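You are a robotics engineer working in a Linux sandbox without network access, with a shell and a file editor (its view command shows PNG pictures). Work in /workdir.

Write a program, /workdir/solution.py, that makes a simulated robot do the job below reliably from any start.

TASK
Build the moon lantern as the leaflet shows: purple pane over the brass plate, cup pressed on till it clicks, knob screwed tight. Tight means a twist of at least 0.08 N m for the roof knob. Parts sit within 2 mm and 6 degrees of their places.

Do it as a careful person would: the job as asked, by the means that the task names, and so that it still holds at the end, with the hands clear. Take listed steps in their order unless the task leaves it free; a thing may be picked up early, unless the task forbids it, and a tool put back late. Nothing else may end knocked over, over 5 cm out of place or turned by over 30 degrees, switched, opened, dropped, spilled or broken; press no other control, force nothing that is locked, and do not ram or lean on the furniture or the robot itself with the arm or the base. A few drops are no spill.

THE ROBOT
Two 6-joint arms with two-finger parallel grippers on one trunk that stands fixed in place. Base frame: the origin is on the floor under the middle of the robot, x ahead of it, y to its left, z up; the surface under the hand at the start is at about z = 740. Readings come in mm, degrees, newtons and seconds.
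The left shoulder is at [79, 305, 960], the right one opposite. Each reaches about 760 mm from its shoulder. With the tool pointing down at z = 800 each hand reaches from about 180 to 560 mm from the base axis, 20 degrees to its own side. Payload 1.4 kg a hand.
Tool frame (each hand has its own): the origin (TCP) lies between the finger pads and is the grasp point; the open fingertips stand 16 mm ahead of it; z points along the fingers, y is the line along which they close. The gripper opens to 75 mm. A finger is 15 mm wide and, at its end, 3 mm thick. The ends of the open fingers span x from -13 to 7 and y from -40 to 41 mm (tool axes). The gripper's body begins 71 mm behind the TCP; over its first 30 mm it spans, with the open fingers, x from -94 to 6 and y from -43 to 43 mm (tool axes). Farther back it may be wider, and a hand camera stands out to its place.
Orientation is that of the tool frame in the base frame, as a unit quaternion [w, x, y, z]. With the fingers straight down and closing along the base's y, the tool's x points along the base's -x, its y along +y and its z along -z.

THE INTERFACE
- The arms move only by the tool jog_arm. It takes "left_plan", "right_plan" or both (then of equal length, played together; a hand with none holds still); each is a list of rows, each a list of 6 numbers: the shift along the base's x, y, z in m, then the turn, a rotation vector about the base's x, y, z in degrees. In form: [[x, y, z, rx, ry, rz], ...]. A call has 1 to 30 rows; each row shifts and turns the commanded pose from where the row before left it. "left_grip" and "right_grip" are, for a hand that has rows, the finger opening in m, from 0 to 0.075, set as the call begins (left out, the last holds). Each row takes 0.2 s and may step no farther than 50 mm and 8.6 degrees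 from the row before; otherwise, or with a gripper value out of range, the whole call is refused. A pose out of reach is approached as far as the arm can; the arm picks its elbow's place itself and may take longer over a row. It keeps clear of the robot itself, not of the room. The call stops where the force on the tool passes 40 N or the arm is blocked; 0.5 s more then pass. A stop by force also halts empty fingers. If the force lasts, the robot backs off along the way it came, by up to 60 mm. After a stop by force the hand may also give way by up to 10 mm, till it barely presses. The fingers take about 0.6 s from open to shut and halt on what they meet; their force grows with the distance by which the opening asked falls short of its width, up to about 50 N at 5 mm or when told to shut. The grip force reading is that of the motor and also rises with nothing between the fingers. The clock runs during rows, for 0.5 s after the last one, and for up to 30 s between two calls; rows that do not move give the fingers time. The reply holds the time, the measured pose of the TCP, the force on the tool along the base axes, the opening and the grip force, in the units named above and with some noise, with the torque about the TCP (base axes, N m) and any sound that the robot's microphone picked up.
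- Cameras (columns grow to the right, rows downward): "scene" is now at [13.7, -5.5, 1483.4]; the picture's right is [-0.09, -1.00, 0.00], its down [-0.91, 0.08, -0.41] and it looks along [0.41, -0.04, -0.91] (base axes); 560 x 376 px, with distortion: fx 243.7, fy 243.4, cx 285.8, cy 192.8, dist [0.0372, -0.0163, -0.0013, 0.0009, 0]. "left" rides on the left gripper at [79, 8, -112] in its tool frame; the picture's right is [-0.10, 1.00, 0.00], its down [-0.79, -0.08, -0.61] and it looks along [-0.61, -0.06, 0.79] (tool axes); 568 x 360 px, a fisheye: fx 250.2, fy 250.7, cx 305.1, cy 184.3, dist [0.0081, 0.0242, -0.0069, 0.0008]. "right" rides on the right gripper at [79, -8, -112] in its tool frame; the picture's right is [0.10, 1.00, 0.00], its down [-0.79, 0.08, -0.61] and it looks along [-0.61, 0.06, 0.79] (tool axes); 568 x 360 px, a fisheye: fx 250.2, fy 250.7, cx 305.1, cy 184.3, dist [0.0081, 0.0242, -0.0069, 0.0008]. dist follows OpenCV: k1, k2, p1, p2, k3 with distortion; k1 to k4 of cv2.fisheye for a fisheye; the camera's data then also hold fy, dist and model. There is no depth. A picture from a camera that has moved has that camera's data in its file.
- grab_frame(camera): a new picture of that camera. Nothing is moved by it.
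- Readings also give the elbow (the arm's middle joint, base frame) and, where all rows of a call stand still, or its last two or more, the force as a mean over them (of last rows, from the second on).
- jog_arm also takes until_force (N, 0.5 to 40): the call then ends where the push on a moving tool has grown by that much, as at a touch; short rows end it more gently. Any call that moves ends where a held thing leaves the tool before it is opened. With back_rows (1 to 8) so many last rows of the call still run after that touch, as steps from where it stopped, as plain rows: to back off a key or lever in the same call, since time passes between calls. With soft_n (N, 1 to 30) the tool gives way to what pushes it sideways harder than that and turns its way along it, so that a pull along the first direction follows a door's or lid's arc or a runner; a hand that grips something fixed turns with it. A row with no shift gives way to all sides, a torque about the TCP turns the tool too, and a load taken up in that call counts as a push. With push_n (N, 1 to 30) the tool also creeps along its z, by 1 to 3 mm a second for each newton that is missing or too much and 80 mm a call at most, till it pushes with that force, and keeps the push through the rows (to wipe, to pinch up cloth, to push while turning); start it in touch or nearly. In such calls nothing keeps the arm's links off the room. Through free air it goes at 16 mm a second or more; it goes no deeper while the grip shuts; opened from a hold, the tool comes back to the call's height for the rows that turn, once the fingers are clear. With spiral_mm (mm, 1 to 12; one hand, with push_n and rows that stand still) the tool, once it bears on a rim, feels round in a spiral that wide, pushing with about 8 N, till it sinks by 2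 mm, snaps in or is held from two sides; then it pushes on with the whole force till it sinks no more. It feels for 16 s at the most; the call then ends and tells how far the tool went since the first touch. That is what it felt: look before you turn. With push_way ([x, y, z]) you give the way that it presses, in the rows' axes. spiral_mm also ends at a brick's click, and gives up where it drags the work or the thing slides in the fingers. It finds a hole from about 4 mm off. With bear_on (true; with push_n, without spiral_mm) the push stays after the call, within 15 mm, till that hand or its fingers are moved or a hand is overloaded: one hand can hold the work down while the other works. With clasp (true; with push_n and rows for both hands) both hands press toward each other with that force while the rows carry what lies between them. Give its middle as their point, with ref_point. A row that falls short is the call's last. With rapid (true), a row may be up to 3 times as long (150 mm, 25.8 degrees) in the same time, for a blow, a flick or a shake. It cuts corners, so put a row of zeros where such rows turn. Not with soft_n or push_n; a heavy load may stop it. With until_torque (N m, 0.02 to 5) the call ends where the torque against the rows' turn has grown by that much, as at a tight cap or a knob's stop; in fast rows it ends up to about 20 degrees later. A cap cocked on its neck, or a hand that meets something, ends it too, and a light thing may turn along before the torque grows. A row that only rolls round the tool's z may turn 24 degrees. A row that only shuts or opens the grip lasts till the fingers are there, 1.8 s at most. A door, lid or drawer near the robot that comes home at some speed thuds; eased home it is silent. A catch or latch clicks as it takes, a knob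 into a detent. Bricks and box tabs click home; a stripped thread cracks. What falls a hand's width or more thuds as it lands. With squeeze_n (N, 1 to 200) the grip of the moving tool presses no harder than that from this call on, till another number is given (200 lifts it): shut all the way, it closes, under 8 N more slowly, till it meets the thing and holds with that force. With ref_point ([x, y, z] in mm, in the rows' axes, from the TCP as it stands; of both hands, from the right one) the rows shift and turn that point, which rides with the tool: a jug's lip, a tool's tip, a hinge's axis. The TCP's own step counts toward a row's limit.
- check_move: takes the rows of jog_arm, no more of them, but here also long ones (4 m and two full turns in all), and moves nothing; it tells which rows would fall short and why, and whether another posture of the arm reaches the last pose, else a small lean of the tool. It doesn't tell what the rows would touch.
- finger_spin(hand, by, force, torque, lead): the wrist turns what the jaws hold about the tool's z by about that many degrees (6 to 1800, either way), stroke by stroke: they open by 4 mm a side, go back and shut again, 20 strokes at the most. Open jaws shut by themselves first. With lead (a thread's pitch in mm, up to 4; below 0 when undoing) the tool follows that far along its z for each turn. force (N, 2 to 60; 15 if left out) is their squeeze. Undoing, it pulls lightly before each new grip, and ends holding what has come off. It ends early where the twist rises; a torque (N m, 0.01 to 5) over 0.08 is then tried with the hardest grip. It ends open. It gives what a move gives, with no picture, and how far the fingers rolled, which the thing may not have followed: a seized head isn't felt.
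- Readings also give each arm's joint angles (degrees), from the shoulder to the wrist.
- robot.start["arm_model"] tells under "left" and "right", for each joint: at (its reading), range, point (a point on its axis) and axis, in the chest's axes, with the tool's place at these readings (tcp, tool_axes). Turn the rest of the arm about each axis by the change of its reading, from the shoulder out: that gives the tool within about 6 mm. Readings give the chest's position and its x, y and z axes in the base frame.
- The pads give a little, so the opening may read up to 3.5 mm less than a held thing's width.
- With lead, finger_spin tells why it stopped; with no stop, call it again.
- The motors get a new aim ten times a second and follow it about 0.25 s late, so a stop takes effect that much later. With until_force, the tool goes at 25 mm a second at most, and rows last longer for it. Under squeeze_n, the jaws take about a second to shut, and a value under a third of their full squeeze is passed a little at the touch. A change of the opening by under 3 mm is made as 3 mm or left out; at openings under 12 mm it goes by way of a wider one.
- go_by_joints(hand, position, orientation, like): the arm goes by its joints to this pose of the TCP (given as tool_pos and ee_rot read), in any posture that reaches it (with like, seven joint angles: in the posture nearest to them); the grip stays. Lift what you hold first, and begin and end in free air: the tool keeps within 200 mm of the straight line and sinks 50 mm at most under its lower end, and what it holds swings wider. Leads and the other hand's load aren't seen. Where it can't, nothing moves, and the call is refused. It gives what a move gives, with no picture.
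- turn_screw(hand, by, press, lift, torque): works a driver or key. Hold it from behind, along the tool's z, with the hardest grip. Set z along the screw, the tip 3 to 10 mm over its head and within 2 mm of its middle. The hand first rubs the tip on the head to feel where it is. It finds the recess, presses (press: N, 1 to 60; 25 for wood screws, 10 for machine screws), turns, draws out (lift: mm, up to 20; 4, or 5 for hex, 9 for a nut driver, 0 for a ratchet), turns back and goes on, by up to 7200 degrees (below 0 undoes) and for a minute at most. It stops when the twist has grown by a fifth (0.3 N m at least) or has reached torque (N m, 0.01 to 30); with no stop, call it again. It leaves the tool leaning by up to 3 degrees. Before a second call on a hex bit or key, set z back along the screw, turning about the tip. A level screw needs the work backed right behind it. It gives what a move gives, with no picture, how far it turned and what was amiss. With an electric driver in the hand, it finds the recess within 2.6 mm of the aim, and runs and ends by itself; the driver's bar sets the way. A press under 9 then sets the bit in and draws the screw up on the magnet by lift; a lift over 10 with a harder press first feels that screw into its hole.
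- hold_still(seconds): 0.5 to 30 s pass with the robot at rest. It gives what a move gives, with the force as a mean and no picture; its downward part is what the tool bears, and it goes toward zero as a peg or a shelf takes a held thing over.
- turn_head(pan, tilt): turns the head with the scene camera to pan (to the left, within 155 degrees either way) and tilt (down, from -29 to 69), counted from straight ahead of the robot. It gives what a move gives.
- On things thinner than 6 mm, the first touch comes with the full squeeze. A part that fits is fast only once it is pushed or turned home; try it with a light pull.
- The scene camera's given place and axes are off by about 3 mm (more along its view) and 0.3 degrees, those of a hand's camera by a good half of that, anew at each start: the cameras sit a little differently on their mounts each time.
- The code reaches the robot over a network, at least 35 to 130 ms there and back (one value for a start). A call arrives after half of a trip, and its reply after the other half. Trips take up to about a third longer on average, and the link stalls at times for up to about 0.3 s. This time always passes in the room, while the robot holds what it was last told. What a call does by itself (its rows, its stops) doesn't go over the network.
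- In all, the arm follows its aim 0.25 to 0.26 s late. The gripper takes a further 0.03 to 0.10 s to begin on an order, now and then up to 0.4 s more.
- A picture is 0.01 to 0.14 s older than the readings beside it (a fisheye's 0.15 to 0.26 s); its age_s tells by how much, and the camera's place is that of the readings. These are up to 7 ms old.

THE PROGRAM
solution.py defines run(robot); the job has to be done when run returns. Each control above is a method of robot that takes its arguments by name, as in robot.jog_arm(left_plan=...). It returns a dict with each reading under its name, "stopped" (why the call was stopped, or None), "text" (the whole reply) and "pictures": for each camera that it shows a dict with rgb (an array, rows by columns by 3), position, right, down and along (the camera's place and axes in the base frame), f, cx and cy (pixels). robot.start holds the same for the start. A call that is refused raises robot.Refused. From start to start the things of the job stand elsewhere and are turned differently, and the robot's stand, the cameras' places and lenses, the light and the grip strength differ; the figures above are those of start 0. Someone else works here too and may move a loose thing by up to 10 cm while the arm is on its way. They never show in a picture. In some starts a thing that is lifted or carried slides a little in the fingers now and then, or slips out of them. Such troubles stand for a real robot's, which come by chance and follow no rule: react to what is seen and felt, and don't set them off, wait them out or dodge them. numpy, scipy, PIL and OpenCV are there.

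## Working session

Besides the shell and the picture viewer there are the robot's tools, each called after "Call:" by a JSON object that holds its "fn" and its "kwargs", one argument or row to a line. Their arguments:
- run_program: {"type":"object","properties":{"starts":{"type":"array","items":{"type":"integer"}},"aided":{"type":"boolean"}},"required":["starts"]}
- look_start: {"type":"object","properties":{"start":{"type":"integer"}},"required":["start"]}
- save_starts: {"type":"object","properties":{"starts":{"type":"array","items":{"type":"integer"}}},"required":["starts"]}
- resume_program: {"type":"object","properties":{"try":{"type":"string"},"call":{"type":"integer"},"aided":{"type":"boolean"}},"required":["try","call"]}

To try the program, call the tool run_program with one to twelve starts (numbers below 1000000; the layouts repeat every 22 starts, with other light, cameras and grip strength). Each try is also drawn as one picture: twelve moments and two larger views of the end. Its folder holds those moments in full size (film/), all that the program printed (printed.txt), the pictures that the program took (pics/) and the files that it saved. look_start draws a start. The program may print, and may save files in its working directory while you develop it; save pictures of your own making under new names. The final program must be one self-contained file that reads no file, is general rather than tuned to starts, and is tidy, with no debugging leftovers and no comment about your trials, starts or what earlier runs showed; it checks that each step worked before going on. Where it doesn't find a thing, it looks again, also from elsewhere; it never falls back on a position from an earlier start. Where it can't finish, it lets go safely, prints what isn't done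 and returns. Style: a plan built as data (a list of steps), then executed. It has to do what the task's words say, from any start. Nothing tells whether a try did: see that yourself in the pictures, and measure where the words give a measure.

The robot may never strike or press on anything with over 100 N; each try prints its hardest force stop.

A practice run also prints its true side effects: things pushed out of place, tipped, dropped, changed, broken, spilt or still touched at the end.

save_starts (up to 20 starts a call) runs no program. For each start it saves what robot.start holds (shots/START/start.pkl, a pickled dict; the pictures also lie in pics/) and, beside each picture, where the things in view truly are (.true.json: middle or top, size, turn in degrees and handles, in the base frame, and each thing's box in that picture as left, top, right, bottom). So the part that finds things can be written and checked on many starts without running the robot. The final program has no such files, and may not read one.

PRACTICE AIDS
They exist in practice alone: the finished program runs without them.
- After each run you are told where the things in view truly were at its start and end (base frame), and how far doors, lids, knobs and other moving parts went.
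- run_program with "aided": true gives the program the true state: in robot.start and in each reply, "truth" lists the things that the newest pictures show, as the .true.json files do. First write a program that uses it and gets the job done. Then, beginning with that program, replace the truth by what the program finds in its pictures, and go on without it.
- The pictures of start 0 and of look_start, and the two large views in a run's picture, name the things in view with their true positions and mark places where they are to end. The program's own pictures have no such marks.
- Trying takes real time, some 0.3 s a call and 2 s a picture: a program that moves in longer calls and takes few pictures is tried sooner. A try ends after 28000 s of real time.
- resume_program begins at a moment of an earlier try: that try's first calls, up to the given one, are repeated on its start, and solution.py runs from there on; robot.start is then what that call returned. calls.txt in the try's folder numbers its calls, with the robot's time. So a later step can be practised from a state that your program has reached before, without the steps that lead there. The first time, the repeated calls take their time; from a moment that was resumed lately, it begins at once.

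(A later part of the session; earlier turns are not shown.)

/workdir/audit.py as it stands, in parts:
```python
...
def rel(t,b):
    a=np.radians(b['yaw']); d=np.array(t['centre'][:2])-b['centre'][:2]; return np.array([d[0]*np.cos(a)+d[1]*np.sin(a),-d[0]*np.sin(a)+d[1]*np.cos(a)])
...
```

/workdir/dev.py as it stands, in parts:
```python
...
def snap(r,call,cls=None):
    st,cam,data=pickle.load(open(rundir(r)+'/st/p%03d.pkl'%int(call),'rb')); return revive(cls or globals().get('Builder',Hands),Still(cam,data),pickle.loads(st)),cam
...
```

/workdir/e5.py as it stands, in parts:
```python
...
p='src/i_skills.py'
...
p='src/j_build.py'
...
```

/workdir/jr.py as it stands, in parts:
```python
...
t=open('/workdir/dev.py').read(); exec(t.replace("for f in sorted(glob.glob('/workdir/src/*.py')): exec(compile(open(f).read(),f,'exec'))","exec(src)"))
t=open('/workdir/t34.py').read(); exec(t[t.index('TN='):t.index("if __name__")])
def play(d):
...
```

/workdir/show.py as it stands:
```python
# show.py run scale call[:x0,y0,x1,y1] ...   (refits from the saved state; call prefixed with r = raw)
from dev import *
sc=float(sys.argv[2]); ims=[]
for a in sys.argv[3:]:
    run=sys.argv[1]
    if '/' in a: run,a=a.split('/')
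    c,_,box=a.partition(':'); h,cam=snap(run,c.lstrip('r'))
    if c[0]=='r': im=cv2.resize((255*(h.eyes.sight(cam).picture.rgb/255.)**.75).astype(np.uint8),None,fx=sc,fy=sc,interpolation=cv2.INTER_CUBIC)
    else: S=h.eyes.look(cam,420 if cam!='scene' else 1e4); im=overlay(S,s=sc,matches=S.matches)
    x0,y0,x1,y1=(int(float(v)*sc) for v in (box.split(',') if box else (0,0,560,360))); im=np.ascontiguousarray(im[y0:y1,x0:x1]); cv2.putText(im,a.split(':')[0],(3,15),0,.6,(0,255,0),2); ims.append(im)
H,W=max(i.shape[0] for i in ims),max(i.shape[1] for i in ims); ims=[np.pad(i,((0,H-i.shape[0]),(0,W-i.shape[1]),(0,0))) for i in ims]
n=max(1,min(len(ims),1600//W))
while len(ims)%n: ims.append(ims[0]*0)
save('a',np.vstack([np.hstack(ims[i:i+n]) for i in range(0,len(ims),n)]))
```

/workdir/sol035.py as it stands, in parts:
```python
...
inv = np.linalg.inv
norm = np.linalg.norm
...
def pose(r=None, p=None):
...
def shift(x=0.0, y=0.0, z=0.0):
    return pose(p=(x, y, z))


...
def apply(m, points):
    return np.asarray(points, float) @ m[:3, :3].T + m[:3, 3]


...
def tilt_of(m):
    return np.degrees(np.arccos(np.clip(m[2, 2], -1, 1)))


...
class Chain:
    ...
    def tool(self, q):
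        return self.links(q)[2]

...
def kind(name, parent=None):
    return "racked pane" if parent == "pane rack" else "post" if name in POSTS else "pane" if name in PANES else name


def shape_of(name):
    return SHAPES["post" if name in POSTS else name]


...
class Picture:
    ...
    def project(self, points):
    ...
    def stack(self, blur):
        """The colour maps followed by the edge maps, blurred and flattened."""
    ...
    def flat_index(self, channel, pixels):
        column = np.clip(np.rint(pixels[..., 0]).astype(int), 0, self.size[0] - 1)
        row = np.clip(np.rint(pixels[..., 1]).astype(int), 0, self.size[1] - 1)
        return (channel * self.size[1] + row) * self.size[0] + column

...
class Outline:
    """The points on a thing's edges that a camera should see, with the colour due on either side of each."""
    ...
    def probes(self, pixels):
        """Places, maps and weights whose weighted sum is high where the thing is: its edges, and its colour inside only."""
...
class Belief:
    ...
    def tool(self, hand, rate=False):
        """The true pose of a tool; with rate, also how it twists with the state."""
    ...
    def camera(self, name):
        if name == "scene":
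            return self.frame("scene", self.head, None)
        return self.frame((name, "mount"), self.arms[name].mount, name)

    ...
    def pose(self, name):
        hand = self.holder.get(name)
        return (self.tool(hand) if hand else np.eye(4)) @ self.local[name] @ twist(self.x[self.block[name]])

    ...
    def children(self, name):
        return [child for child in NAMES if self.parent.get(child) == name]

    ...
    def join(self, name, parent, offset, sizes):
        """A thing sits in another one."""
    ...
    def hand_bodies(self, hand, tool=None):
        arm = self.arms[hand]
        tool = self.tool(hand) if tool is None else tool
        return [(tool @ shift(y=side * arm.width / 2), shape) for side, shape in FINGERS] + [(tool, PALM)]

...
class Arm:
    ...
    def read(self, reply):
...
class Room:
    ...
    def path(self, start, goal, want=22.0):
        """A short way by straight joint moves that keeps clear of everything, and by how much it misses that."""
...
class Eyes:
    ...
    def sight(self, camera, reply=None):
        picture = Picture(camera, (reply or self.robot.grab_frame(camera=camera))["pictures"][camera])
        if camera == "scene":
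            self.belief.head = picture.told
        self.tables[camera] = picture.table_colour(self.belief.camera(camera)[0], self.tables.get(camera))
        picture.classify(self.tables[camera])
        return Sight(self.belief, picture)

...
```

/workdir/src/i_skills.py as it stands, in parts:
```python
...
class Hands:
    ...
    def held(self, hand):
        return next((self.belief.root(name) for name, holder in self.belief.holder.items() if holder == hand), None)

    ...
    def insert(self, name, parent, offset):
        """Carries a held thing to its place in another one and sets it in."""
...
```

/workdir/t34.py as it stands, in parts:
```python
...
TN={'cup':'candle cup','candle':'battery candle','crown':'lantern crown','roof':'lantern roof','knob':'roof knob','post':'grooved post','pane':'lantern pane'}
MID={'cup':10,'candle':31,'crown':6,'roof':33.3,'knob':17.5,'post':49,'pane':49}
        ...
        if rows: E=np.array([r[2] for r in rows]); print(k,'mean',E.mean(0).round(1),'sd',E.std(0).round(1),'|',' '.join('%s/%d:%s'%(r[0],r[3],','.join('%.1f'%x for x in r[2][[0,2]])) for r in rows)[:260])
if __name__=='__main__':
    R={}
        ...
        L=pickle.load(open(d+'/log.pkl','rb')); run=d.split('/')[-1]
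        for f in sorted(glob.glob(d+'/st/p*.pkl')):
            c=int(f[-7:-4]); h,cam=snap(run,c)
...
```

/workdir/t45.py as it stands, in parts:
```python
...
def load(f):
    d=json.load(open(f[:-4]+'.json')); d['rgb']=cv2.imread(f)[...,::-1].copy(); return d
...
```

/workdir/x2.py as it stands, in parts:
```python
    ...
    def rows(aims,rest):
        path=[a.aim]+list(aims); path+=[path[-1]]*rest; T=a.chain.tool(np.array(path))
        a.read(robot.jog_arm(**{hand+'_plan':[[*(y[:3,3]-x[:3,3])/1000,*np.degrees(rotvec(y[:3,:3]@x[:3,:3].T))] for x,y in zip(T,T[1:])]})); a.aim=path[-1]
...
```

Call:
{"fn": "run_program", "kwargs": {
  "starts": [71,73,74,75,78,79,80,81,82,85,86,93],
  "aided": true
}}

```text
start 71: the program ran to its end; ended at 1564 s after 647 calls; force stops 0; side effects: none; picture: runs/035_start71/film.png
truly, at the start (base frame, mm): lantern base middle [534.0, 98.0, 754.0], turned 167.0 degrees; battery candle middle [340.0, 394.0, 771.0], turned 120.0 degrees; grooved post middle [614.0, 472.0, 809.0], turned -91.0 degrees; grooved post middle [613.0, 412.0, 809.0], turned -1.0 degrees; grooved post middle [612.0, 352.0, 809.0], turned -91.0 degrees; grooved post middle [611.0, 292.0, 809.0], turned -1.0 degrees; lantern pane middle [537.0, -253.0, 797.0], turned -89.0 degrees; lantern pane middle [425.0, -254.0, 797.0], turned -89.0 degrees; lantern pane middle [593.0, -252.0, 797.0], turned -89.0 degrees; lantern pane middle [481.0, -253.0, 797.0], turned -89.0 degrees; lantern crown middle [427.0, 264.0, 746.0], turned -80.0 degrees; lantern roof middle [482.0, -105.0, 773.0], turned -93.0 degrees; candle cup middle [381.0, 74.0, 750.0], turned -76.0 degrees; roof knob middle [497.0, 563.0, 754.0], turned -29.0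 degrees; pane holder middle [511.0, -253.0, 752.0], turned -89.0 degrees; post holder middle [613.0, 382.0, 750.0], turned -91.0 degrees
truly, at the end (base frame, mm): lantern base middle [391.0, -25.0, 754.0], turned 171.0 degrees; grooved post middle [443.0, 12.0, 811.0], turned 171.0 degrees; grooved post middle [354.0, 27.0, 811.0], turned -99.0 degrees; grooved post middle [340.0, -62.0, 811.0], turned -9.0 degrees; lantern pane middle [399.0, 20.0, 811.0], turned 170.0 degrees; lantern pane middle [347.0, -17.0, 811.0], turned -100.0 degrees; lantern crown middle [391.0, -25.0, 868.0], turned -100.0 degrees; lantern roof middle [391.0, -25.0, 899.0], turned -100.0 degrees; roof knob middle [391.0, -25.0, 940.0], turned 116.0 degrees
Trying to put the crown on: the crown is not where it was.
undone 0

start 73: the program ran to its end; ended at 1680 s after 684 calls; force stops 0; side effects: none; picture: runs/035_start73/film.png
truly, at the start (base frame, mm): lantern base middle [504.0, 79.0, 754.0], turned 93.0 degrees; battery candle middle [587.0, 227.0, 771.0], turned 26.0 degrees; grooved post middle [491.0, 389.0, 809.0], turned -101.0 degrees; grooved post middle [479.0, 330.0, 809.0], turned -11.0 degrees; grooved post middle [468.0, 271.0, 809.0], turned -101.0 degrees; grooved post middle [456.0, 212.0, 809.0], turned -11.0 degrees; lantern pane middle [602.0, -302.0, 797.0], turned -98.0 degrees; lantern pane middle [491.0, -287.0, 797.0], turned -98.0 degrees; lantern pane middle [658.0, -309.0, 797.0], turned -98.0 degrees; lantern pane middle [547.0, -295.0, 797.0], turned -98.0 degrees; lantern crown middle [521.0, 573.0, 746.0], turned 42.0 degrees; lantern roof middle [477.0, -140.0, 773.0], turned -79.0 degrees; candle cup middle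 [637.0, -81.0, 750.0], turned -22.0 degrees; roof knob middle [654.0, 359.0, 754.0], turned 40.0 degrees; post holder middle [473.0, 300.0, 750.0], turned -101.0 degrees; pane holder middle [576.0, -299.0, 752.0], turned -98.0 degrees
truly, at the end (base frame, mm): lantern base middle [419.0, 40.0, 754.0], turned 80.0 degrees; grooved post middle [471.0, 76.0, 811.0], turned 170.0 degrees; grooved post middle [367.0, 3.0, 811.0], turned -10.0 degrees; grooved post middle [382.0, 92.0, 811.0], turned -100.0 degrees; lantern pane middle [427.0, 84.0, 811.0], turned 170.0 degrees; lantern pane middle [375.0, 48.0, 811.0], turned -100.0 degrees; lantern crown middle [419.0, 40.0, 868.0], turned -10.0 degrees; lantern roof middle [419.0, 40.0, 899.0], turned -101.0 degrees; roof knob middle [419.0, 40.0, 940.0], turned -146.0 degrees
undone 0

start 74: the program ran to its end; ended at 1448 s after 599 calls; force stops 0; side effects: none; picture: runs/035_start74/film.png
truly, at the start (base frame, mm): lantern base middle [526.0, 102.0, 754.0], turned 85.0 degrees; battery candle middle [393.0, 519.0, 771.0], turned 33.0 degrees; grooved post middle [553.0, 497.0, 809.0], turned -90.0 degrees; grooved post middle [553.0, 437.0, 809.0], turned 0.0 degrees; grooved post middle [553.0, 377.0, 809.0], turned -90.0 degrees; grooved post middle [553.0, 317.0, 809.0], turned 0.0 degrees; lantern pane middle [503.0, -245.0, 797.0], turned -105.0 degrees; lantern pane middle [395.0, -217.0, 797.0], turned -105.0 degrees; lantern pane middle [557.0, -259.0, 797.0], turned -105.0 degrees; lantern pane middle [449.0, -231.0, 797.0], turned -105.0 degrees; lantern crown middle [411.0, 303.0, 746.0], turned -124.0 degrees; lantern roof middle [465.0, -77.0, 773.0], turned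 177.0 degrees; candle cup middle [611.0, -49.0, 750.0], turned -57.0 degrees; roof knob middle [637.0, 209.0, 754.0], turned 42.0 degrees; pane holder middle [478.0, -239.0, 752.0], turned -105.0 degrees; post holder middle [553.0, 407.0, 750.0], turned -90.0 degrees
truly, at the end (base frame, mm): lantern base middle [378.0, -7.0, 754.0], turned 58.0 degrees; grooved post middle [440.0, 8.0, 811.0], turned 148.0 degrees; grooved post middle [363.0, 55.0, 811.0], turned -122.0 degrees; grooved post middle [392.0, -69.0, 811.0], turned 58.0 degrees; grooved post middle [316.0, -21.0, 811.0], turned -32.0 degrees; lantern pane middle [402.0, 31.0, 811.0], turned 148.0 degrees; lantern pane middle [340.0, 17.0, 811.0], turned -122.0 degrees; lantern pane middle [354.0, -45.0, 811.0], turned 148.0 degrees; lantern crown middle [378.0, -7.0, 868.0], turned 148.0 degrees; lantern roof middle [378.0, -7.0, 899.0], turned -123.0 degrees; roof knob middle [378.0, -7.0, 940.0], turned 123.0 degrees
undone 0

start 75: the program ran to its end; ended at 1407 s after 569 calls; force stops 0; side effects: none; picture: runs/035_start75/film.png
truly, at the start (base frame, mm): lantern base middle [495.0, 2.0, 754.0], turned -93.0 degrees; battery candle middle [378.0, 329.0, 771.0], turned -126.0 degrees; grooved post middle [533.0, 340.0, 809.0], turned -90.0 degrees; grooved post middle [534.0, 280.0, 809.0], turned 0.0 degrees; grooved post middle [534.0, 220.0, 809.0], turned -90.0 degrees; grooved post middle [534.0, 160.0, 809.0], turned 0.0 degrees; lantern pane middle [492.0, -357.0, 797.0], turned -108.0 degrees; lantern pane middle [385.0, -321.0, 797.0], turned -108.0 degrees; lantern pane middle [545.0, -374.0, 797.0], turned -108.0 degrees; lantern pane middle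 [438.0, -339.0, 797.0], turned -108.0 degrees; lantern crown middle [405.0, 180.0, 746.0], turned -76.0 degrees; lantern roof middle [490.0, -165.0, 773.0], turned 10.0 degrees; candle cup middle [360.0, -169.0, 750.0], turned 121.0 degrees; roof knob middle [620.0, 162.0, 754.0], turned 88.0 degrees; pane holder middle [467.0, -349.0, 752.0], turned -108.0 degrees; post holder middle [534.0, 250.0, 750.0], turned -90.0 degrees
truly, at the end (base frame, mm): lantern base middle [372.0, -14.0, 754.0], turned -105.0 degrees; grooved post middle [340.0, 41.0, 811.0], turned -105.0 degrees; grooved post middle [317.0, -45.0, 811.0], turned -15.0 degrees; lantern pane middle [328.0, -2.0, 811.0], turned -105.0 degrees; lantern crown middle [372.0, -14.0, 868.0], turned -106.0 degrees; lantern roof middle [372.0, -14.0, 899.0], turned -16.0 degrees; roof knob middle [372.0, -14.0, 940.0], turned -153.0 degrees
undone 0

start 78: the program ran to its end; ended at 1697 s after 698 calls; force stops 0; side effects: none; picture: runs/035_start78/film.png
truly, at the start (base frame, mm): lantern base middle [450.0, -210.0, 754.0], turned 77.0 degrees; battery candle middle [679.0, 119.0, 771.0], turned 127.0 degrees; grooved post middle [558.0, 305.0, 809.0], turned -90.0 degrees; grooved post middle [558.0, 245.0, 809.0], turned 0.0 degrees; grooved post middle [558.0, 185.0, 809.0], turned -90.0 degrees; grooved post middle [558.0, 125.0, 809.0], turned 0.0 degrees; lantern pane middle [526.0, -376.0, 797.0], turned -88.0 degrees; lantern pane middle [414.0, -380.0, 797.0], turned -88.0 degrees; lantern pane middle [582.0, -374.0, 797.0], turned -88.0 degrees; lantern pane middle [470.0, -378.0, 797.0], turned -88.0 degrees; lantern crown middle [465.0, -26.0,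 746.0], turned -120.0 degrees; lantern roof middle [638.0, -219.0, 773.0], turned 136.0 degrees; candle cup middle [370.0, 215.0, 750.0], turned -128.0 degrees; roof knob middle [474.0, 330.0, 754.0], turned 41.0 degrees; pane holder middle [500.0, -377.0, 752.0], turned -88.0 degrees; post holder middle [558.0, 215.0, 750.0], turned -90.0 degrees
truly, at the end (base frame, mm): lantern base middle [417.0, -40.0, 754.0], turned 84.0 degrees; grooved post middle [377.0, 9.0, 811.0], turned -96.0 degrees; grooved post middle [367.0, -80.0, 811.0], turned -6.0 degrees; grooved post middle [466.0, 0.0, 811.0], turned 174.0 degrees; lantern pane middle [421.0, 5.0, 811.0], turned -6.0 degrees; lantern pane middle [372.0, -35.0, 811.0], turned 84.0 degrees; lantern crown middle [417.0, -40.0, 868.0], turned -96.0 degrees; lantern roof middle [417.0, -40.0, 899.0], turned 83.0 degrees; roof knob middle [417.0, -40.0, 940.0], turned 141.0 degrees
Trying to set the candle in: the left hand cannot reach [680. 123. 776.].
Trying to put the roof on: the roof is not where it was.
undone 0

start 79: the program ran to its end; ended at 1330 s after 543 calls; force stops 0; side effects: none; picture: runs/035_start79/film.png
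truly, at the start (base frame, mm): lantern base middle [487.0, -3.0, 754.0], turned -92.0 degrees; battery candle middle [319.0, 488.0, 771.0], turned 59.0 degrees; grooved post middle [436.0, 315.0, 809.0], turned -93.0 degrees; grooved post middle [432.0, 255.0, 809.0], turned -3.0 degrees; grooved post middle [428.0, 195.0, 809.0], turned -93.0 degrees; grooved post middle [425.0, 135.0, 809.0], turned -3.0 degrees; lantern pane middle [514.0, -392.0, 797.0], turned -111.0 degrees; lantern pane middle [409.0, -353.0, 797.0], turned -111.0 degrees; lantern pane middle [567.0, -412.0, 797.0], turned -111.0 degrees; lantern pane middle [462.0, -373.0, 797.0], turned -111.0 degrees; lantern crown middle [310.0, 65.0, 746.0], turned -178.0 degrees; lantern roof middle [452.0, -184.0, 773.0], turned 63.0 degrees; candle cup middle [578.0, 113.0, 750.0], turned 50.0 degrees; roof knob middle [404.0, 441.0, 754.0], turned -37.0 degrees; pane holder middle [490.0, -383.0, 752.0], turned -111.0 degrees; post holder middle [430.0, 225.0, 750.0], turned -93.0 degrees
truly, at the end (base frame, mm): lantern base middle [322.0, -55.0, 754.0], turned -118.0 degrees; grooved post middle [383.0, -37.0, 811.0], turned 152.0 degrees; grooved post middle [303.0, 6.0, 811.0], turned -118.0 degrees; grooved post middle [261.0, -73.0, 811.0], turned -28.0 degrees; lantern pane middle [282.0, -33.0, 811.0], turned -119.0 degrees; lantern pane middle [343.0, -15.0, 811.0], turned 151.0 degrees; lantern crown middle [322.0, -55.0, 868.0], turned 151.0 degrees; lantern roof middle [322.0, -55.0, 899.0], turned 61.0 degrees; roof knob middle [322.0, -55.0, 940.0], turned 122.0 degrees
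undone 0

start 80: the program ran to its end; ended at 1271 s after 514 calls; force stops 0; side effects: none; picture: runs/035_start80/film.png
truly, at the start (base frame, mm): lantern base middle [356.0, 50.0, 754.0], turned 91.0 degrees; battery candle middle [654.0, 278.0, 771.0], turned 174.0 degrees; grooved post middle [479.0, 351.0, 809.0], turned -97.0 degrees; grooved post middle [471.0, 291.0, 809.0], turned -7.0 degrees; grooved post middle [463.0, 232.0, 809.0], turned -97.0 degrees; grooved post middle [456.0, 172.0, 809.0], turned -7.0 degrees; lantern pane middle [499.0, -276.0, 797.0], turned -92.0 degrees; lantern pane middle [387.0, -273.0, 797.0], turned -92.0 degrees; lantern pane middle [555.0, -278.0, 797.0], turned -92.0 degrees; lantern pane middle [443.0, -275.0, 797.0], turned -92.0 degrees; lantern crown middle [341.0, 288.0, 746.0], turned -86.0 degrees; lantern roof middle [472.0, -127.0, 773.0], turned -94.0 degrees; candle cup middle [490.0, 72.0, 750.0], turned -111.0 degrees; roof knob middle [474.0, 513.0, 754.0], turned 123.0 degrees; pane holder middle [473.0, -275.0, 752.0], turned -92.0 degrees; post holder middle [467.0, 262.0, 750.0], turned -97.0 degrees
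truly, at the end (base frame, mm): lantern base middle [354.0, 52.0, 754.0], turned 63.0 degrees; grooved post middle [335.0, 113.0, 811.0], turned -117.0 degrees; grooved post middle [294.0, 33.0, 811.0], turned -27.0 degrees; grooved post middle [415.0, 71.0, 811.0], turned 153.0 degrees; grooved post middle [374.0, -8.0, 811.0], turned 63.0 degrees; lantern pane middle [376.0, 92.0, 811.0], turned 152.0 degrees; lantern pane middle [315.0, 73.0, 811.0], turned -118.0 degrees; lantern pane middle [333.0, 13.0, 811.0], turned 152.0 degrees; lantern crown middle [355.0, 52.0, 868.0], turned -118.0 degrees; lantern roof middle [355.0, 52.0, 899.0], turned -28.0 degrees; roof knob middle [355.0, 52.0, 940.0], turned 117.0 degrees
undone 0

start 81: the program ran to its end; ended at 1343 s after 581 calls; force stops 0; side effects: none; picture: runs/035_start81/film.png
truly, at the start (base frame, mm): lantern base middle [480.0, -35.0, 754.0], turned -21.0 degrees; battery candle middle [307.0, 335.0, 771.0], turned 60.0 degrees; grooved post middle [464.0, 281.0, 809.0], turned -92.0 degrees; grooved post middle [462.0, 221.0, 809.0], turned -2.0 degrees; grooved post middle [459.0, 161.0, 809.0], turned -92.0 degrees; grooved post middle [457.0, 101.0, 809.0], turned -2.0 degrees; lantern pane middle [468.0, -399.0, 797.0], turned -80.0 degrees; lantern pane middle [357.0, -419.0, 797.0], turned -80.0 degrees; lantern pane middle [523.0, -389.0, 797.0], turned -80.0 degrees; lantern pane middle [412.0, -409.0, 797.0], turned -80.0 degrees; lantern crown middle [342.0, 181.0, 746.0], turned 93.0 degrees; lantern roof middle [522.0, -223.0, 773.0], turned -139.0 degrees; candle cup middle [336.0, -196.0, 750.0], turned 99.0 degrees; roof knob middle [325.0,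 13.0, 754.0], turned 19.0 degrees; post holder middle [461.0, 191.0, 750.0], turned -92.0 degrees; pane holder middle [442.0, -404.0, 752.0], turned -80.0 degrees
truly, at the end (base frame, mm): lantern base middle [319.0, -133.0, 754.0], turned -36.0 degrees; grooved post middle [382.0, -123.0, 811.0], turned 144.0 degrees; grooved post middle [256.0, -143.0, 811.0], turned -36.0 degrees; grooved post middle [309.0, -70.0, 811.0], turned -126.0 degrees; lantern pane middle [345.0, -97.0, 811.0], turned -36.0 degrees; lantern pane middle [283.0, -106.0, 811.0], turned 54.0 degrees; lantern crown middle [319.0, -133.0, 868.0], turned -36.0 degrees; lantern roof middle [319.0, -133.0, 899.0], turned 143.0 degrees; roof knob middle [319.0, -133.0, 940.0], turned 88.0 degrees; pane holder middle [442.0, -404.0, 752.0], turned -80.0 degrees
undone 0

start 82: the program ran to its end; ended at 1555 s after 646 calls; force stops 0; side effects: none; picture: runs/035_start82/film.png
truly, at the start (base frame, mm): lantern base middle [551.0, -71.0, 754.0], turned -56.0 degrees; battery candle middle [322.0, 241.0, 771.0], turned -77.0 degrees; grooved post middle [571.0, 254.0, 809.0], turned -78.0 degrees; grooved post middle [583.0, 195.0, 809.0], turned 12.0 degrees; grooved post middle [596.0, 136.0, 809.0], turned -78.0 degrees; grooved post middle [608.0, 77.0, 809.0], turned 12.0 degrees; lantern pane middle [477.0, -412.0, 797.0], turned -115.0 degrees; lantern pane middle [376.0, -364.0, 797.0], turned -115.0 degrees; lantern pane middle [528.0, -436.0, 797.0], turned -115.0 degrees; lantern pane middle [427.0, -388.0, 797.0], turned -115.0 degrees; lantern crown middle [447.0, 163.0, 746.0], turned -94.0 degrees; lantern roof middle [494.0, -234.0,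 773.0], turned -2.0 degrees; candle cup middle [388.0, -145.0, 750.0], turned -40.0 degrees; roof knob middle [538.0, 349.0, 754.0], turned -33.0 degrees; pane holder middle [454.0, -401.0, 752.0], turned -115.0 degrees
truly, at the end (base frame, mm): lantern base middle [385.0, -29.0, 754.0], turned -118.0 degrees; grooved post middle [367.0, 32.0, 811.0], turned -118.0 degrees; grooved post middle [324.0, -47.0, 811.0], turned -28.0 degrees; grooved post middle [446.0, -10.0, 811.0], turned 152.0 degrees; grooved post middle [403.0, -89.0, 811.0], turned 62.0 degrees; lantern pane middle [346.0, -7.0, 811.0], turned -119.0 degrees; lantern pane middle [406.0, 11.0, 811.0], turned 151.0 degrees; lantern crown middle [385.0, -28.0, 868.0], turned -119.0 degrees; lantern roof middle [385.0, -28.0, 899.0], turned 61.0 degrees; roof knob middle [385.0, -28.0, 940.0], turned 138.0 degrees; pane holder middle [454.0, -401.0, 752.0], turned -115.0 degrees
Trying to put the crown on: the crown is not where it was.
undone 0

start 85: the program ran to its end; ended at 1399 s after 551 calls; force stops 0; side effects: none; picture: runs/035_start85/film.png
truly, at the start (base frame, mm): lantern base middle [440.0, 50.0, 754.0], turned -90.0 degrees; battery candle middle [315.0, 355.0, 771.0], turned 112.0 degrees; grooved post middle [454.0, 380.0, 809.0], turned -88.0 degrees; grooved post middle [456.0, 320.0, 809.0], turned 2.0 degrees; grooved post middle [458.0, 260.0, 809.0], turned -88.0 degrees; grooved post middle [459.0, 200.0, 809.0], turned 2.0 degrees; lantern pane middle [447.0, -284.0, 797.0], turned -86.0 degrees; lantern pane middle [335.0, -292.0, 797.0], turned -86.0 degrees; lantern pane middle [503.0, -280.0, 797.0], turned -86.0 degrees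; lantern pane middle [391.0, -288.0, 797.0], turned -86.0 degrees; lantern crown middle [346.0, 217.0, 746.0], turned 86.0 degrees; lantern roof middle [552.0, -102.0, 773.0], turned -180.0 degrees; candle cup middle [558.0, 329.0, 750.0], turned 8.0 degrees; roof knob middle [422.0, 484.0, 754.0], turned -58.0 degrees; post holder middle [457.0, 290.0, 750.0], turned -88.0 degrees; pane holder middle [421.0, -286.0, 752.0], turned -86.0 degrees
truly, at the end (base frame, mm): lantern base middle [318.0, -65.0, 754.0], turned -117.0 degrees; grooved post middle [379.0, -45.0, 811.0], turned 153.0 degrees; grooved post middle [299.0, -4.0, 811.0], turned -117.0 degrees; grooved post middle [258.0, -84.0, 811.0], turned -27.0 degrees; lantern pane middle [278.0, -44.0, 811.0], turned 63.0 degrees; lantern pane middle [339.0, -25.0, 811.0], turned -27.0 degrees; lantern crown middle [318.0, -65.0, 868.0], turned -27.0 degrees; lantern roof middle [318.0, -65.0, 899.0], turned 152.0 degrees; roof knob middle [318.0, -65.0, 940.0], turned 92.0 degrees
Trying to put the crown on: the crown is not where it was.
undone 0

start 86: the program ran to its end; ended at 1020 s after 457 calls; force stops 0; side effects: none; picture: runs/035_start86/film.png
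truly, at the start (base frame, mm): lantern base middle [363.0, -17.0, 754.0], turned -79.0 degrees; battery candle middle [414.0, 400.0, 771.0], turned -57.0 degrees; grooved post middle [392.0, 311.0, 809.0], turned -92.0 degrees; grooved post middle [390.0, 251.0, 809.0], turned -2.0 degrees; grooved post middle [388.0, 191.0, 809.0], turned -92.0 degrees; grooved post middle [386.0, 131.0, 809.0], turned -2.0 degrees; lantern pane middle [447.0, -378.0, 797.0], turned -92.0 degrees; lantern pane middle [335.0, -373.0, 797.0], turned -92.0 degrees; lantern pane middle [503.0, -380.0, 797.0], turned -92.0 degrees; lantern pane middle [391.0, -376.0, 797.0], turned -92.0 degrees; lantern crown middle [268.0, 357.0, 746.0], turned 175.0 degrees; lantern roof middle [425.0, -204.0, 773.0], turned 137.0 degrees; candle cup middle [534.0, -72.0, 750.0], turned -100.0 degrees; roof knob middle [500.0, 11.0, 754.0], turned -64.0 degrees; pane holder middle [421.0, -377.0, 752.0], turned -92.0 degrees; post holder middle [389.0, 221.0, 750.0], turned -92.0 degrees
truly, at the end (base frame, mm): lantern base middle [298.0, -38.0, 754.0], turned -80.0 degrees; grooved post middle [246.0, -2.0, 811.0], turned -80.0 degrees; grooved post middle [335.0, 14.0, 811.0], turned -170.0 degrees; grooved post middle [261.0, -90.0, 811.0], turned 9.0 degrees; lantern pane middle [254.0, -46.0, 811.0], turned 99.0 degrees; lantern pane middle [291.0, 6.0, 811.0], turned 10.0 degrees; lantern crown middle [298.0, -38.0, 868.0], turned 9.0 degrees; lantern roof middle [298.0, -38.0, 899.0], turned 99.0 degrees; roof knob middle [341.0, 151.0, 752.0], turned -2.0 degrees; pane holder middle [421.0, -377.0, 752.0], turned -92.0 degrees
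Trying to put the roof on: the roof is not where it was.
Trying to put the knob on: the fingers missed the knob.
Trying to put the knob on: the left arm was held up (None).
Trying to put the knob on: the left arm was held up (stopped in row 6 (left hand): the held thing left the tool; the commanded pose is now the measured one).
Trying to put the knob on: the knob is out of reach.
Trying to put the knob on: the knob is out of reach.
undone 2

start 93: the program ran to its end; ended at 1651 s after 680 calls; force stops 0; side effects: none; picture: runs/035_start93/film.png
truly, at the start (base frame, mm): lantern base middle [534.0, 98.0, 754.0], turned 167.0 degrees; battery candle middle [340.0, 394.0, 771.0], turned 120.0 degrees; grooved post middle [614.0, 472.0, 809.0], turned -91.0 degrees; grooved post middle [613.0, 412.0, 809.0], turned -1.0 degrees; grooved post middle [612.0, 352.0, 809.0], turned -91.0 degrees; grooved post middle [611.0, 292.0, 809.0], turned -1.0 degrees; lantern pane middle [537.0, -253.0, 797.0], turned -89.0 degrees; lantern pane middle [425.0, -254.0, 797.0], turned -89.0 degrees; lantern pane middle [593.0, -252.0, 797.0], turned -89.0 degrees; lantern pane middle [481.0, -253.0, 797.0], turned -89.0 degrees; lantern crown middle [427.0, 264.0, 746.0], turned -80.0 degrees; lantern roof middle [482.0, -105.0, 773.0], turned -93.0 degrees; candle cup middle [381.0, 74.0, 750.0], turned -76.0 degrees; roof knob middle [497.0, 563.0, 754.0], turned -29.0 degrees; pane holder middle [511.0, -253.0, 752.0], turned -89.0 degrees; post holder middle [613.0, 382.0, 750.0], turned -91.0 degrees
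truly, at the end (base frame, mm): lantern base middle [388.0, -25.0, 754.0], turned 165.0 degrees; grooved post middle [443.0, 7.0, 811.0], turned 165.0 degrees; grooved post middle [356.0, 30.0, 811.0], turned -105.0 degrees; grooved post middle [333.0, -56.0, 811.0], turned -15.0 degrees; lantern pane middle [400.0, 18.0, 811.0], turned 164.0 degrees; lantern pane middle [345.0, -13.0, 811.0], turned -106.0 degrees; lantern crown middle [388.0, -25.0, 868.0], turned -106.0 degrees; lantern roof middle [388.0, -25.0, 899.0], turned -106.0 degrees; roof knob middle [388.0, -25.0, 940.0], turned 115.0 degrees
undone 0
```

```bash
cd /workdir; python audit.py 035 | cut -d' ' -f1,7-; grep -v "    line\|     dip" runs/035_start86/notes.txt | grep -i -A200 "MARK put the roof" | sed -n '/inspected/,$p' | cut -c1-190 | head -70;  grep -i "knob" runs/035_start86/notes.txt | head -8 | cut -c1-150
```

```text
71 posts 1 0,0,772 0,-1,802 snap 1 T [0.08, 0.35] [0, 0, 12] 17 B 0 S 3 R 2 N 2 miss 10.0 cpu 87
73 posts 0 0,0,772 0,0,802 snap 1 T [0.12, 0.37] [0, 0, 13] 24 B 1 S 4 R 2 N 1 miss 10.0 cpu 88
74 posts 1 0,0,772 0,0,802 snap 1 T [0.39, 0.45] [0, 1, 20] 19 B 0 S 2 R 2 N 0 miss 10.0 cpu 72
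75 posts 1 0,0,772 -1,0,802 snap 1 T [0.12, 0.38] [0, 0, 12] 17 B 0 S 0 R 1 N 0 miss 10.0 cpu 79
78 posts 1 0,0,772 -9,-11,800 snap 1 T [0.08, 0.39] [0, 0, 7] 25 B 0 S 6 R 2 N 2 miss 10.0 cpu 85
79 posts 1 0,0,772 -1,0,802 snap 1 T [0.09, 0.33] [0, 0, 11] 12 B 0 S 0 R 1 N 0 miss 10.0 cpu 70
80 posts 1 0,0,772 0,-1,802 snap 1 T [0.14, 0.37] [0, 0, 23] 14 B 0 S 1 R 0 N 0 miss 10.0 cpu 66
81 posts 0 0,0,772 0,0,802 snap 1 T [0.44, 0.43] [0, 5, 25] 13 B 6 S 2 R 0 N 0 miss 10.0 cpu 72
82 posts 1 0,0,772 -1,0,802 snap 1 T [0.18, 0.47] [0, 0, 16] 18 B 2 S 4 R 1 N 1 miss 10.0 cpu 76
85 posts 1 0,0,772 -1,0,802 snap 1 T [0.25, 0.39] [1, 2, 24] 13 B 1 S 0 R 0 N 0 miss 10.0 cpu 70
86 posts 1 0,0,772 0,0,802 snap 1 T [] [] 0 B 0 S 1 R 3 N 0 miss 10.0 cpu 79
93 posts 1 0,0,772 0,0,802 snap 1 T [0.1, 0.45] [0, 0, 17] 17 B 4 S 4 R 2 N 2 miss 10.0 cpu 83
[387] inspected knob [0.4,-0.9,-0.0] ['knob(500,11,754/-64/90)']
[387] PLAN knob inf None None
[387] RELAY knob 4.31 left [276.0,193.5,754.0] beat inf
[387] travel left [492.0,30.0,800.0] 1 0
[389] pick knob [6.0,1.4,2.4]
[394]   at [-0.5,-1.4,-0.2]
[396]   width 26.9
[398] travel left [276.0,182.0,779.0] 2 0
[402]    sink 6.97 -0.04
[403]    sink -0.04 -0.3
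[407]    confirm knob 0.92
[407]    error [0.0,0.0,0.0,0.0,0.0,0.0]
[407] travel left [275.0,180.0,834.0] 1 0
[409] inspected knob [0.0,-1.0,-0.0] ['knob(277,177,754/0/90)']
[409] PLAN knob 3.11 left 75.0
[409] travel left [275.0,171.0,801.0] 1 0
[411] pick knob [0.2,0.2,-0.6]
[414]    >> jog_arm ['the left forearm leant on something, up to 7 N']
[414]   at [-9.5,8.0,-7.8]
[415]    >> jog_arm ['the left forearm leant on something, up to 10 N']
[415]   at [-9.2,11.1,-6.0]
[416]    >> jog_arm ['the left forearm leant on something, up to 14 N']
[416]   at [-9.7,10.8,-4.5]
[417]    >> jog_arm ['the left forearm leant on something, up to 18 N']
[417]   at [-9.3,10.8,-5.0]
[419]    >> jog_arm ['the left forearm leant on something, up to 15 N']
[419]   width 23.1
[419] TROUBLE the fingers missed the knob 
[420]    >> jog_arm ['the left forearm leant on something, up to 14 N']
[421]    >> jog_arm ['the left forearm leant on something, up to 13 N']
[421] travel left [130.0,560.0,1000.0] 1 0
[422] TROUBLE the left arm was held up (None) 
[424] RECOVER {'pane rack': 0.89, 'post rack': 0.82, 'base': 0.78, 'knob': 0.79} None
[424] ==== MARK put the knob on cpu 68
[424] travel left [273.0,179.0,834.0] 1 0
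[426] inspected knob [0.6,-0.8,0.0] ['knob(274,178,754/-144/90)']
[426] PLAN knob 3.11 left 75.0
[426] travel left [277.0,174.0,801.0] 1 0
[428] pick knob [-4.1,0.3,3.1]
[433]   at [0.3,-1.1,0.2]
[435]   width 26.6
[437] travel left [294.0,-31.0,966.0] 3 0
[438]    >> jog_arm ['stopped in row 6 (left hand): the held thing left the tool; the commanded pose is now the measured one']
[438] TROUBLE the left arm was held up (stopped in row 6 (left hand): the held thing left the tool; the commanded pose is now the measured one) 
[440] travel left [130.0,560.0,1000.0] 1 0
[443] RECOVER {'pane rack': 0.89, 'post rack': 0.83, 'base': 0.79} None
[443] ==== MARK put the knob on cpu 71
[445] LOCATED knob scene [338.7,155.3,754.0]
[445] ==== MARK find the knob cpu 73
[445] travel left [339.0,155.0,834.0] 1 0
[447] inspected knob [-0.6,-0.8,-0.0] ['knob(341,151,752/-2/129)']
[447] PLAN knob inf None None
[447] RELAY knob inf None None beat inf
[447] TROUBLE the knob is out of reach 
[448] travel left [130.0,560.0,1000.0] 1 0
[451] RECOVER {'pane rack': 0.89, 'post rack': 0.83, 'base': 0.79, 'knob': 0.81} None
[451] ==== MARK put the knob on cpu 76
[451] travel left [340.0,153.0,834.0] 1 0
[453] inspected knob [-0.6,-0.8,0.0] ['knob(341,151,752/-2/129)']
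[453] PLAN knob inf None None
[453] RELAY knob inf None None beat inf
[453] TROUBLE the knob is out of reach 
[454] travel left [130.0,560.0,1000.0] 1 0
[457] RECOVER {'pane rack': 0.9, 'post rack': 0.83, 'base': 0.79, 'knob': 0.83} None
[457] ==== MARK put the knob on cpu 79
[356] RECOVER {'pane rack': 0.87, 'post rack': 0.83, 'roof': 0.25, 'base': 0.79, 'knob': 0.91} roof
[387] inspected knob [0.4,-0.9,-0.0] ['knob(500,11,754/-64/90)']
[387] PLAN knob inf None None
[387] RELAY knob 4.31 left [276.0,193.5,754.0] beat inf
[389] pick knob [6.0,1.4,2.4]
[407]    confirm knob 0.92
[409] inspected knob [0.0,-1.0,-0.0] ['knob(277,177,754/0/90)']
[409] PLAN knob 3.11 left 75.0
```

```bash
cd /workdir && cat > t47.py <<'E'
import pickle,sys,numpy as np
exec(open('audit.py').read().split('for d in')[0])
L=pickle.load(open(glob.glob('runs/%s*'%sys.argv[1])[0]+'/log.pkl','rb')); last=None
for c,n,k,r in L:
    T=r.get('truth',[]); b=[t for t in T if t['name']=='lantern base']; P=[t for t in T if t['name']==sys.argv[2]]
    if b and P:
        v=np.r_[rel(P[0],b[0]),P[0]['centre'][2],P[0]['tilt']]
        if norm(v[:2])<60 if (norm:=np.linalg.norm) else 0:
            if last is None or np.abs(v-last).max()>2: print(c,n[:4],np.round(v).astype(int).tolist(),end=' | '); last=v
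E
python t47.py 035_start78 'battery candle'; echo; sed -n '/MARK bring the base/,/MARK raise post 1/p' runs/035_start78/notes.txt | grep -v "    line" | cut -c1-150 | tail -42
```

```text
120 jog_ [0, -3, 841, 2] | 122 jog_ [0, -4, 830, 1] | 124 jog_ [-2, -3, 834, 4] | 127 jog_ [-5, -1, 844, 4] | 130 jog_ [-5, -2, 854, 4] | 132 jog_ [-4, -1, 847, 5] | 133 jog_ [4, 7, 832, 7] | 135 jog_ [-10, -11, 800, 67] | 
[90] ==== MARK set the candle in cpu 20
[90] PLAN candle inf None None
[90] RELAY candle inf None None beat inf
[90] NUDGE post rack 32.47 [-38.0,0.2,0.0,0.0,0.0,-11.9]
[90] travel left [516.0,249.0,884.0] 2 0
[92] pick post 2 [1.0,-0.6,0.9]
[95]   at [0.9,2.6,1.2]
[96]   at [0.6,1.2,0.6]
[98]   width 19.2
[110]   slid [-2.4,4.7,-0.0,-0.0,-0.0,8.8]
[110] PLAN candle 4.2 left 45.0
[110] travel left [641.0,118.0,813.0] 3 0
[112] pick candle [3.2,-1.8,2.7]
[115]   at [1.3,1.5,-0.3]
[117]   width 35.5
[119]      SAG candle 13.5
[119] travel left [421.0,-38.0,849.0] 2 0
[123]      SAG candle 6.0
[126]      SAG candle 9.5
[129]      SAG candle 10.5
[131]      low: candle 0.42(1.0)
[132]      dip [[0.9,-0.4]] [-3.0]
[133]    press 3 [-15.5,-0.3,-6.9,0.2,3.8,-0.1] base(420,-40,754/91/0)
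[137]    confirm candle 0.66
[137]    error [-0.2,0.3,-0.3,-0.0,-0.0,-0.0]
[137]    after base(420,-40,754/91/0)
[137] ==== MARK set the candle in cpu 29
[137] PLAN post 1 1.61 left 20.0
[137] travel left [540.0,350.0,895.0] 3 0
[139] pick post 1 [-2.5,3.5,0.6]
[144]   at [-0.7,-2.3,0.1]
[145]   at [-1.4,-0.8,-1.1]
[147]   width 19.2
[149]      SAG post 1 6.5
[149] travel left [375.0,8.0,858.0] 2 0
[159]      dip [[0.6,0.4]] [-2.0]
[160]      dip [[1.6,1.6]] [-6.2]
[161]    press 4 [-0.7,-0.5,0.4,-1.1,1.0,-0.2] base(420,-40,754/91/0) post(375,3,811/-89/2)
[165]    confirm post 1 0.91
[165]    error [-0.1,-0.1,0.0,-0.0,-0.0,-0.2]
[165]    after base(420,-40,754/91/0)
[165] ==== MARK raise post 1 of 4 cpu 33
```

```bash
cd /workdir && python show.py 035_start78 2 r119:200,120,420,300 119:200,120,420,300 123:200,120,420,300 r123:200,120,420,300 137:200,60,420,240 r137:200,60,420,240; grep -h SAG runs/03[345]*/notes.txt | awk '{n=$3; v=$NF; s[n]=s[n]" "v} END{for(k in s) print k":"s[k]}'
```

```text
     SAG candle 13.5
     SAG candle 6.0
crown: 3.5
orange: 7.0 3.5 5.5
purple: 3.0 4.5
yellow: 11.0 8.5
candle: 13.5 6.0 9.5 10.5
knob: 3.0
cup: 10.0 2.5
roof: 5.5 6.5 9.5 7.0 4.0 6.5 5.0 3.5 6.5 5.5
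post: 4.5 5.5 3.5 3.0 2.5 9.5 2.5 5.5 3.0 3.5 4.0 3.0 6.5 3.5 5.5 5.0 3.5 2.5
teal: 3.0 3.0 5.5 3.5
```

View /workdir/v/a.png

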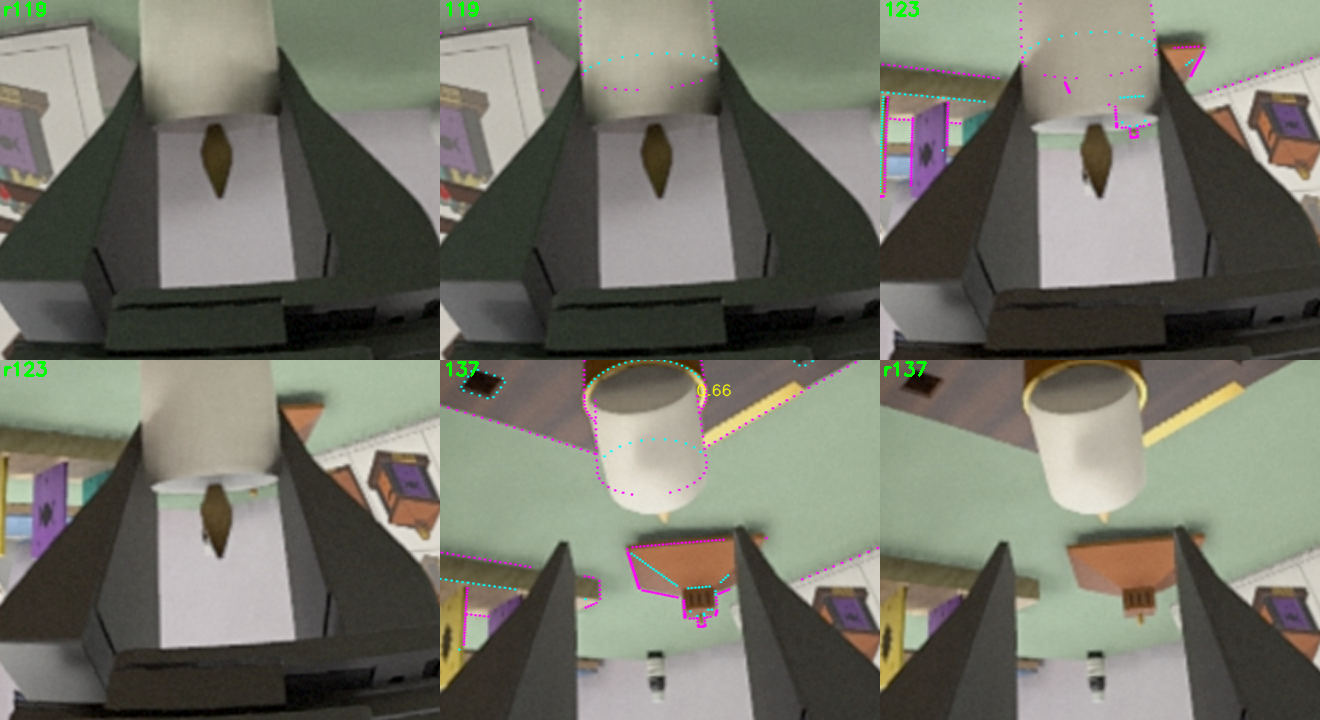

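```bash
cd /workdir && cat > t48.py <<'E'
# sag curves for every own-camera look of a held part
from dev import *
import multiprocessing as mp
t=open('/workdir/t34.py').read(); exec(t[t.index('TN='):t.index("def err")]); TN['base']='lantern base'; MID['base']=14
DR=np.arange(-12,15.1,.5)
def test(d):
    run=d.split('/')[-1]; rows=[]; L=pickle.load(open(d+'/log.pkl','rb')); prev=None
    for f in sorted(glob.glob(d+'/st/p*.pkl')):
        c=int(f[-7:-4]); h,cam=snap(run,c); b=h.belief; n=h.held(cam) if cam!='scene' else None
        first=n!=prev; prev=n
        if not n: continue
        m=apply(b.pose(n),[0,0,MID[kind(n)]]); T=[t for t in L[c-1][3]['truth'] if t['name']==TN[kind(n)]]
        if not T: continue
        z=m[2]-min(T,key=lambda t:norm(t['centre']-m))['centre'][2]
        S=h.eyes.sight(cam); p=S.picture; back=inv(b.camera(cam)[0])
        o=Outline(p,shape_of(n),back@shift(z=-3)@b.pose(n),[(back@pl,sh,-.5) for pl,sh in b.hand_bodies(cam)]+[(back@b.pose(m),shape_of(m),0) for m in b.children(n)])
        px=np.array([p.project(apply(back@shift(z=-s)@b.pose(n),o.points)) for s in DR])
        w=np.minimum(np.abs(((px[26]-px[24])*o.normals).sum(1)),1)**2
        spots,ch,wt=o.probes(px[0]); V=p.stack(.8)[p.flat_index(ch,spots+(px-px[0])[:,:,None])]
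        rows.append(dict(run=run[2]+'/'+run[-2:],c=c,n=n,z=z,V=V.astype(np.float16),wt=wt,w=w,rim=o.rim,first=first,lean=180-tilt_of(b.tool(cam)),inside=((px>2)&(px<p.size-3)).all(2)))
    return rows
if __name__=='__main__':
    with mp.Pool(2) as P: R=sum(P.map(test,sorted(glob.glob('/workdir/runs/03[345]*')),1),[])
    pickle.dump(R,open('t48.pkl','wb')); print(len(R))
E
time python t48.py
cat > t49.py <<'E'
import pickle,numpy as np
R=pickle.load(open('t48.pkl','rb')); DR=np.arange(-12,15.1,.5); np.set_printoptions(precision=2,suppress=True,linewidth=200)
for r in R:
    V=r['V'].astype(float)*r['wt']; w=r['w']/r['w'].sum(); r['E']=V[:,:,0]@w/(r['wt'][:,0]@w); r['S']=V.sum(2)@w
    near=np.abs(DR)<=1; g=np.where(DR>=2.5,r['S']-r['S'][near].max()-.01*DR,0); k=g.argmax(); r['g'],r['d']=g[k],DR[k]; r['Eb'],r['E0']=r['E'][k],r['E'][near].max()
if __name__=='__main__':
  print(' | '.join('%s/%d %s z%.0f d%.1f g%.2f E%.2f>%.2f'%(r['run'],r['c'],r['n'][:3],r['z'],r['d'],r['g'],r['E0'],r['Eb']) for r in R if r['g']>.07 and abs(r['z']-r['d'])>2))
  A=np.array([(r['g'],r['E0'],r['Eb']) for r in R if r['g']>.07 and abs(r['z']-r['d'])<=2]); print('true',len(A),np.percentile(np.c_[A,A[:,2]-A[:,1]],[0,10,50],axis=0))
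  print('missed',' | '.join('%s/%d %s z%.0f d%.1f g%.2f'%(r['run'],r['c'],r['n'][:3],r['z'],r['d'],r['g']) for r in R if r['g']<=.07 and abs(r['z'])>3.5)[:1500])
E
python t49.py
```

```text
1704
3/52/177 pos z-0 d3.0 g0.10 E0.09>0.13 | 3/58/293 tea z6 d3.0 g0.12 E0.15>0.32 | 4/50/282 yel z10 d4.5 g0.22 E0.18>0.29 | 4/50/287 yel z10 d7.5 g0.10 E0.10>0.17 | 4/50/295 yel z10 d7.5 g0.08 E0.14>0.21 | 5/73/491 kno z-0 d3.0 g0.10 E0.57>0.62 | 5/78/119 can z0 d13.5 g0.10 E0.24>0.12 | 5/78/123 can z-12 d6.0 g0.07 E0.07>0.19 | 5/78/126 can z-16 d9.5 g0.08 E0.03>0.25 | 5/78/129 can z-25 d10.5 g0.22 E-0.07>0.32 | 5/81/178 pos z3 d5.5 g0.29 E0.09>0.36 | 5/82/246 pur z6 d3.0 g0.17 E0.15>0.28
true 44 [[ 0.07 -0.03  0.12 -0.04]
 [ 0.1  -0.    0.19  0.1 ]
 [ 0.25  0.11  0.31  0.2 ]]
missed 4/46/243 yel z5 d2.5 g0.02 | 4/46/246 yel z4 d-12.0 g0.00 | 4/46/248 yel z4 d2.5 g0.01 | 4/50/301 yel z10 d3.0 g0.02 | 4/50/316 yel z10 d2.5 g0.02 | 4/54/56 can z4 d-12.0 g0.00 | 4/62/239 ora z4 d-12.0 g0.00 | 4/65/30 cup z4 d-12.0 g0.00 | 5/73/300 ora z5 d2.5 g0.01 | 5/73/374 tea z4 d-12.0 g0.00 | 5/78/121 can z-11 d5.5 g0.01 | 5/78/131 can z-35 d-12.0 g0.00 | 5/82/321 yel z4 d-12.0 g0.00 | 5/85/42 cup z-4 d-12.0 g0.00
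real	1m17.253s
user	2m18.547s
sys	0m6.057s
```

```bash
cd /workdir && awk -F'[][]' '$2>=276 && $2<=335' runs/034_start50/notes.txt | grep -v "   line" | cut -c1-110 | head -40; python - <<'E'
import sys; sys.path.insert(0,'/workdir')
from t49 import *
for r in R:
    if r['run']=='4/50' and r['n']=='yellow': print(r['c'],round(r['z'],1),round(r['w'].sum(),1),round(r['lean']),end=' | ')
for c in (282,301):
    r=[r for r in R if r['run']=='4/50' and r['c']==c][0]; print('\n',r['S'][20::2],r['E'][20::2])
E
python show.py 034_start50 2 282:180,0,440,300 301:180,0,440,300 r301:180,0,440,300
```

```text
[277]   width 3.0
[279] travel right [322.0,-49.0,968.0] 3 0
[291]      dip [[0.2,0.6],[0.7,0.1]] [9.7,-0.7]
[292]      dip [[-0.3,1.9],[0.2,1.5]] [9.4,-1.1]
[292]    BLOCKED 0.0 0.0 pane(324,-38,905/104/10)
[305]      dip [[0.0,0.3],[0.5,-0.1]] [9.4,-0.9]
[306]      dip [[0.2,0.7],[0.7,0.2]] [9.1,-1.1]
[306]    BLOCKED 0.0 0.0 pane(323,-38,905/104/10)
[312]      dip [[-1.2,-0.2],[-0.7,-0.4]] [8.3,-1.9]
[313]      dip [[-0.9,0.1],[-0.4,-0.1]] [8.1,-2.0]
[313]    BLOCKED 1.5 0.0 pane(323,-39,904/104/10)
[328]      dip [[-1.5,-0.3],[-1.1,-0.7]] [8.6,-2.0]
[329]      dip [[-1.5,-0.2],[-1.1,-0.6]] [8.4,-2.2]
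[329]    BLOCKED -1.5 0.0 pane(321,-35,904/104/10)
[332]      SAG yellow 11.0
279 -0.1 6.3 10 | 282 10.1 4.9 18 | 284 10.2 4.9 18 | 287 10.0 4.9 18 | 290 10.5 4.8 18 | 295 10.3 4.9 18 | 301 10.3 4.3 18 | 304 10.1 4.4 18 | 309 9.7 4.3 18 | 311 10.0 4.6 18 | 316 10.2 4.4 18 | 332 9.9 5.1 17 | 338 0.5 4.1 17 | 341 0.1 3.9 16 | 
 [0.38 0.47 0.53 0.63 0.72 0.84 0.88 0.89 0.89 0.91 0.91 0.88 0.89 0.88 0.89 0.83 0.8  0.76] [-0.    0.07  0.1   0.18  0.22  0.27  0.28  0.3   0.27  0.33  0.32  0.32  0.33  0.34  0.35  0.29  0.26  0.23]

 [0.56 0.63 0.73 0.77 0.77 0.82 0.79 0.79 0.8  0.83 0.8  0.81 0.82 0.85 0.82 0.79 0.78 0.77] [0.04 0.08 0.11 0.14 0.11 0.15 0.12 0.15 0.16 0.19 0.13 0.13 0.11 0.14 0.12 0.11 0.1  0.12]
```

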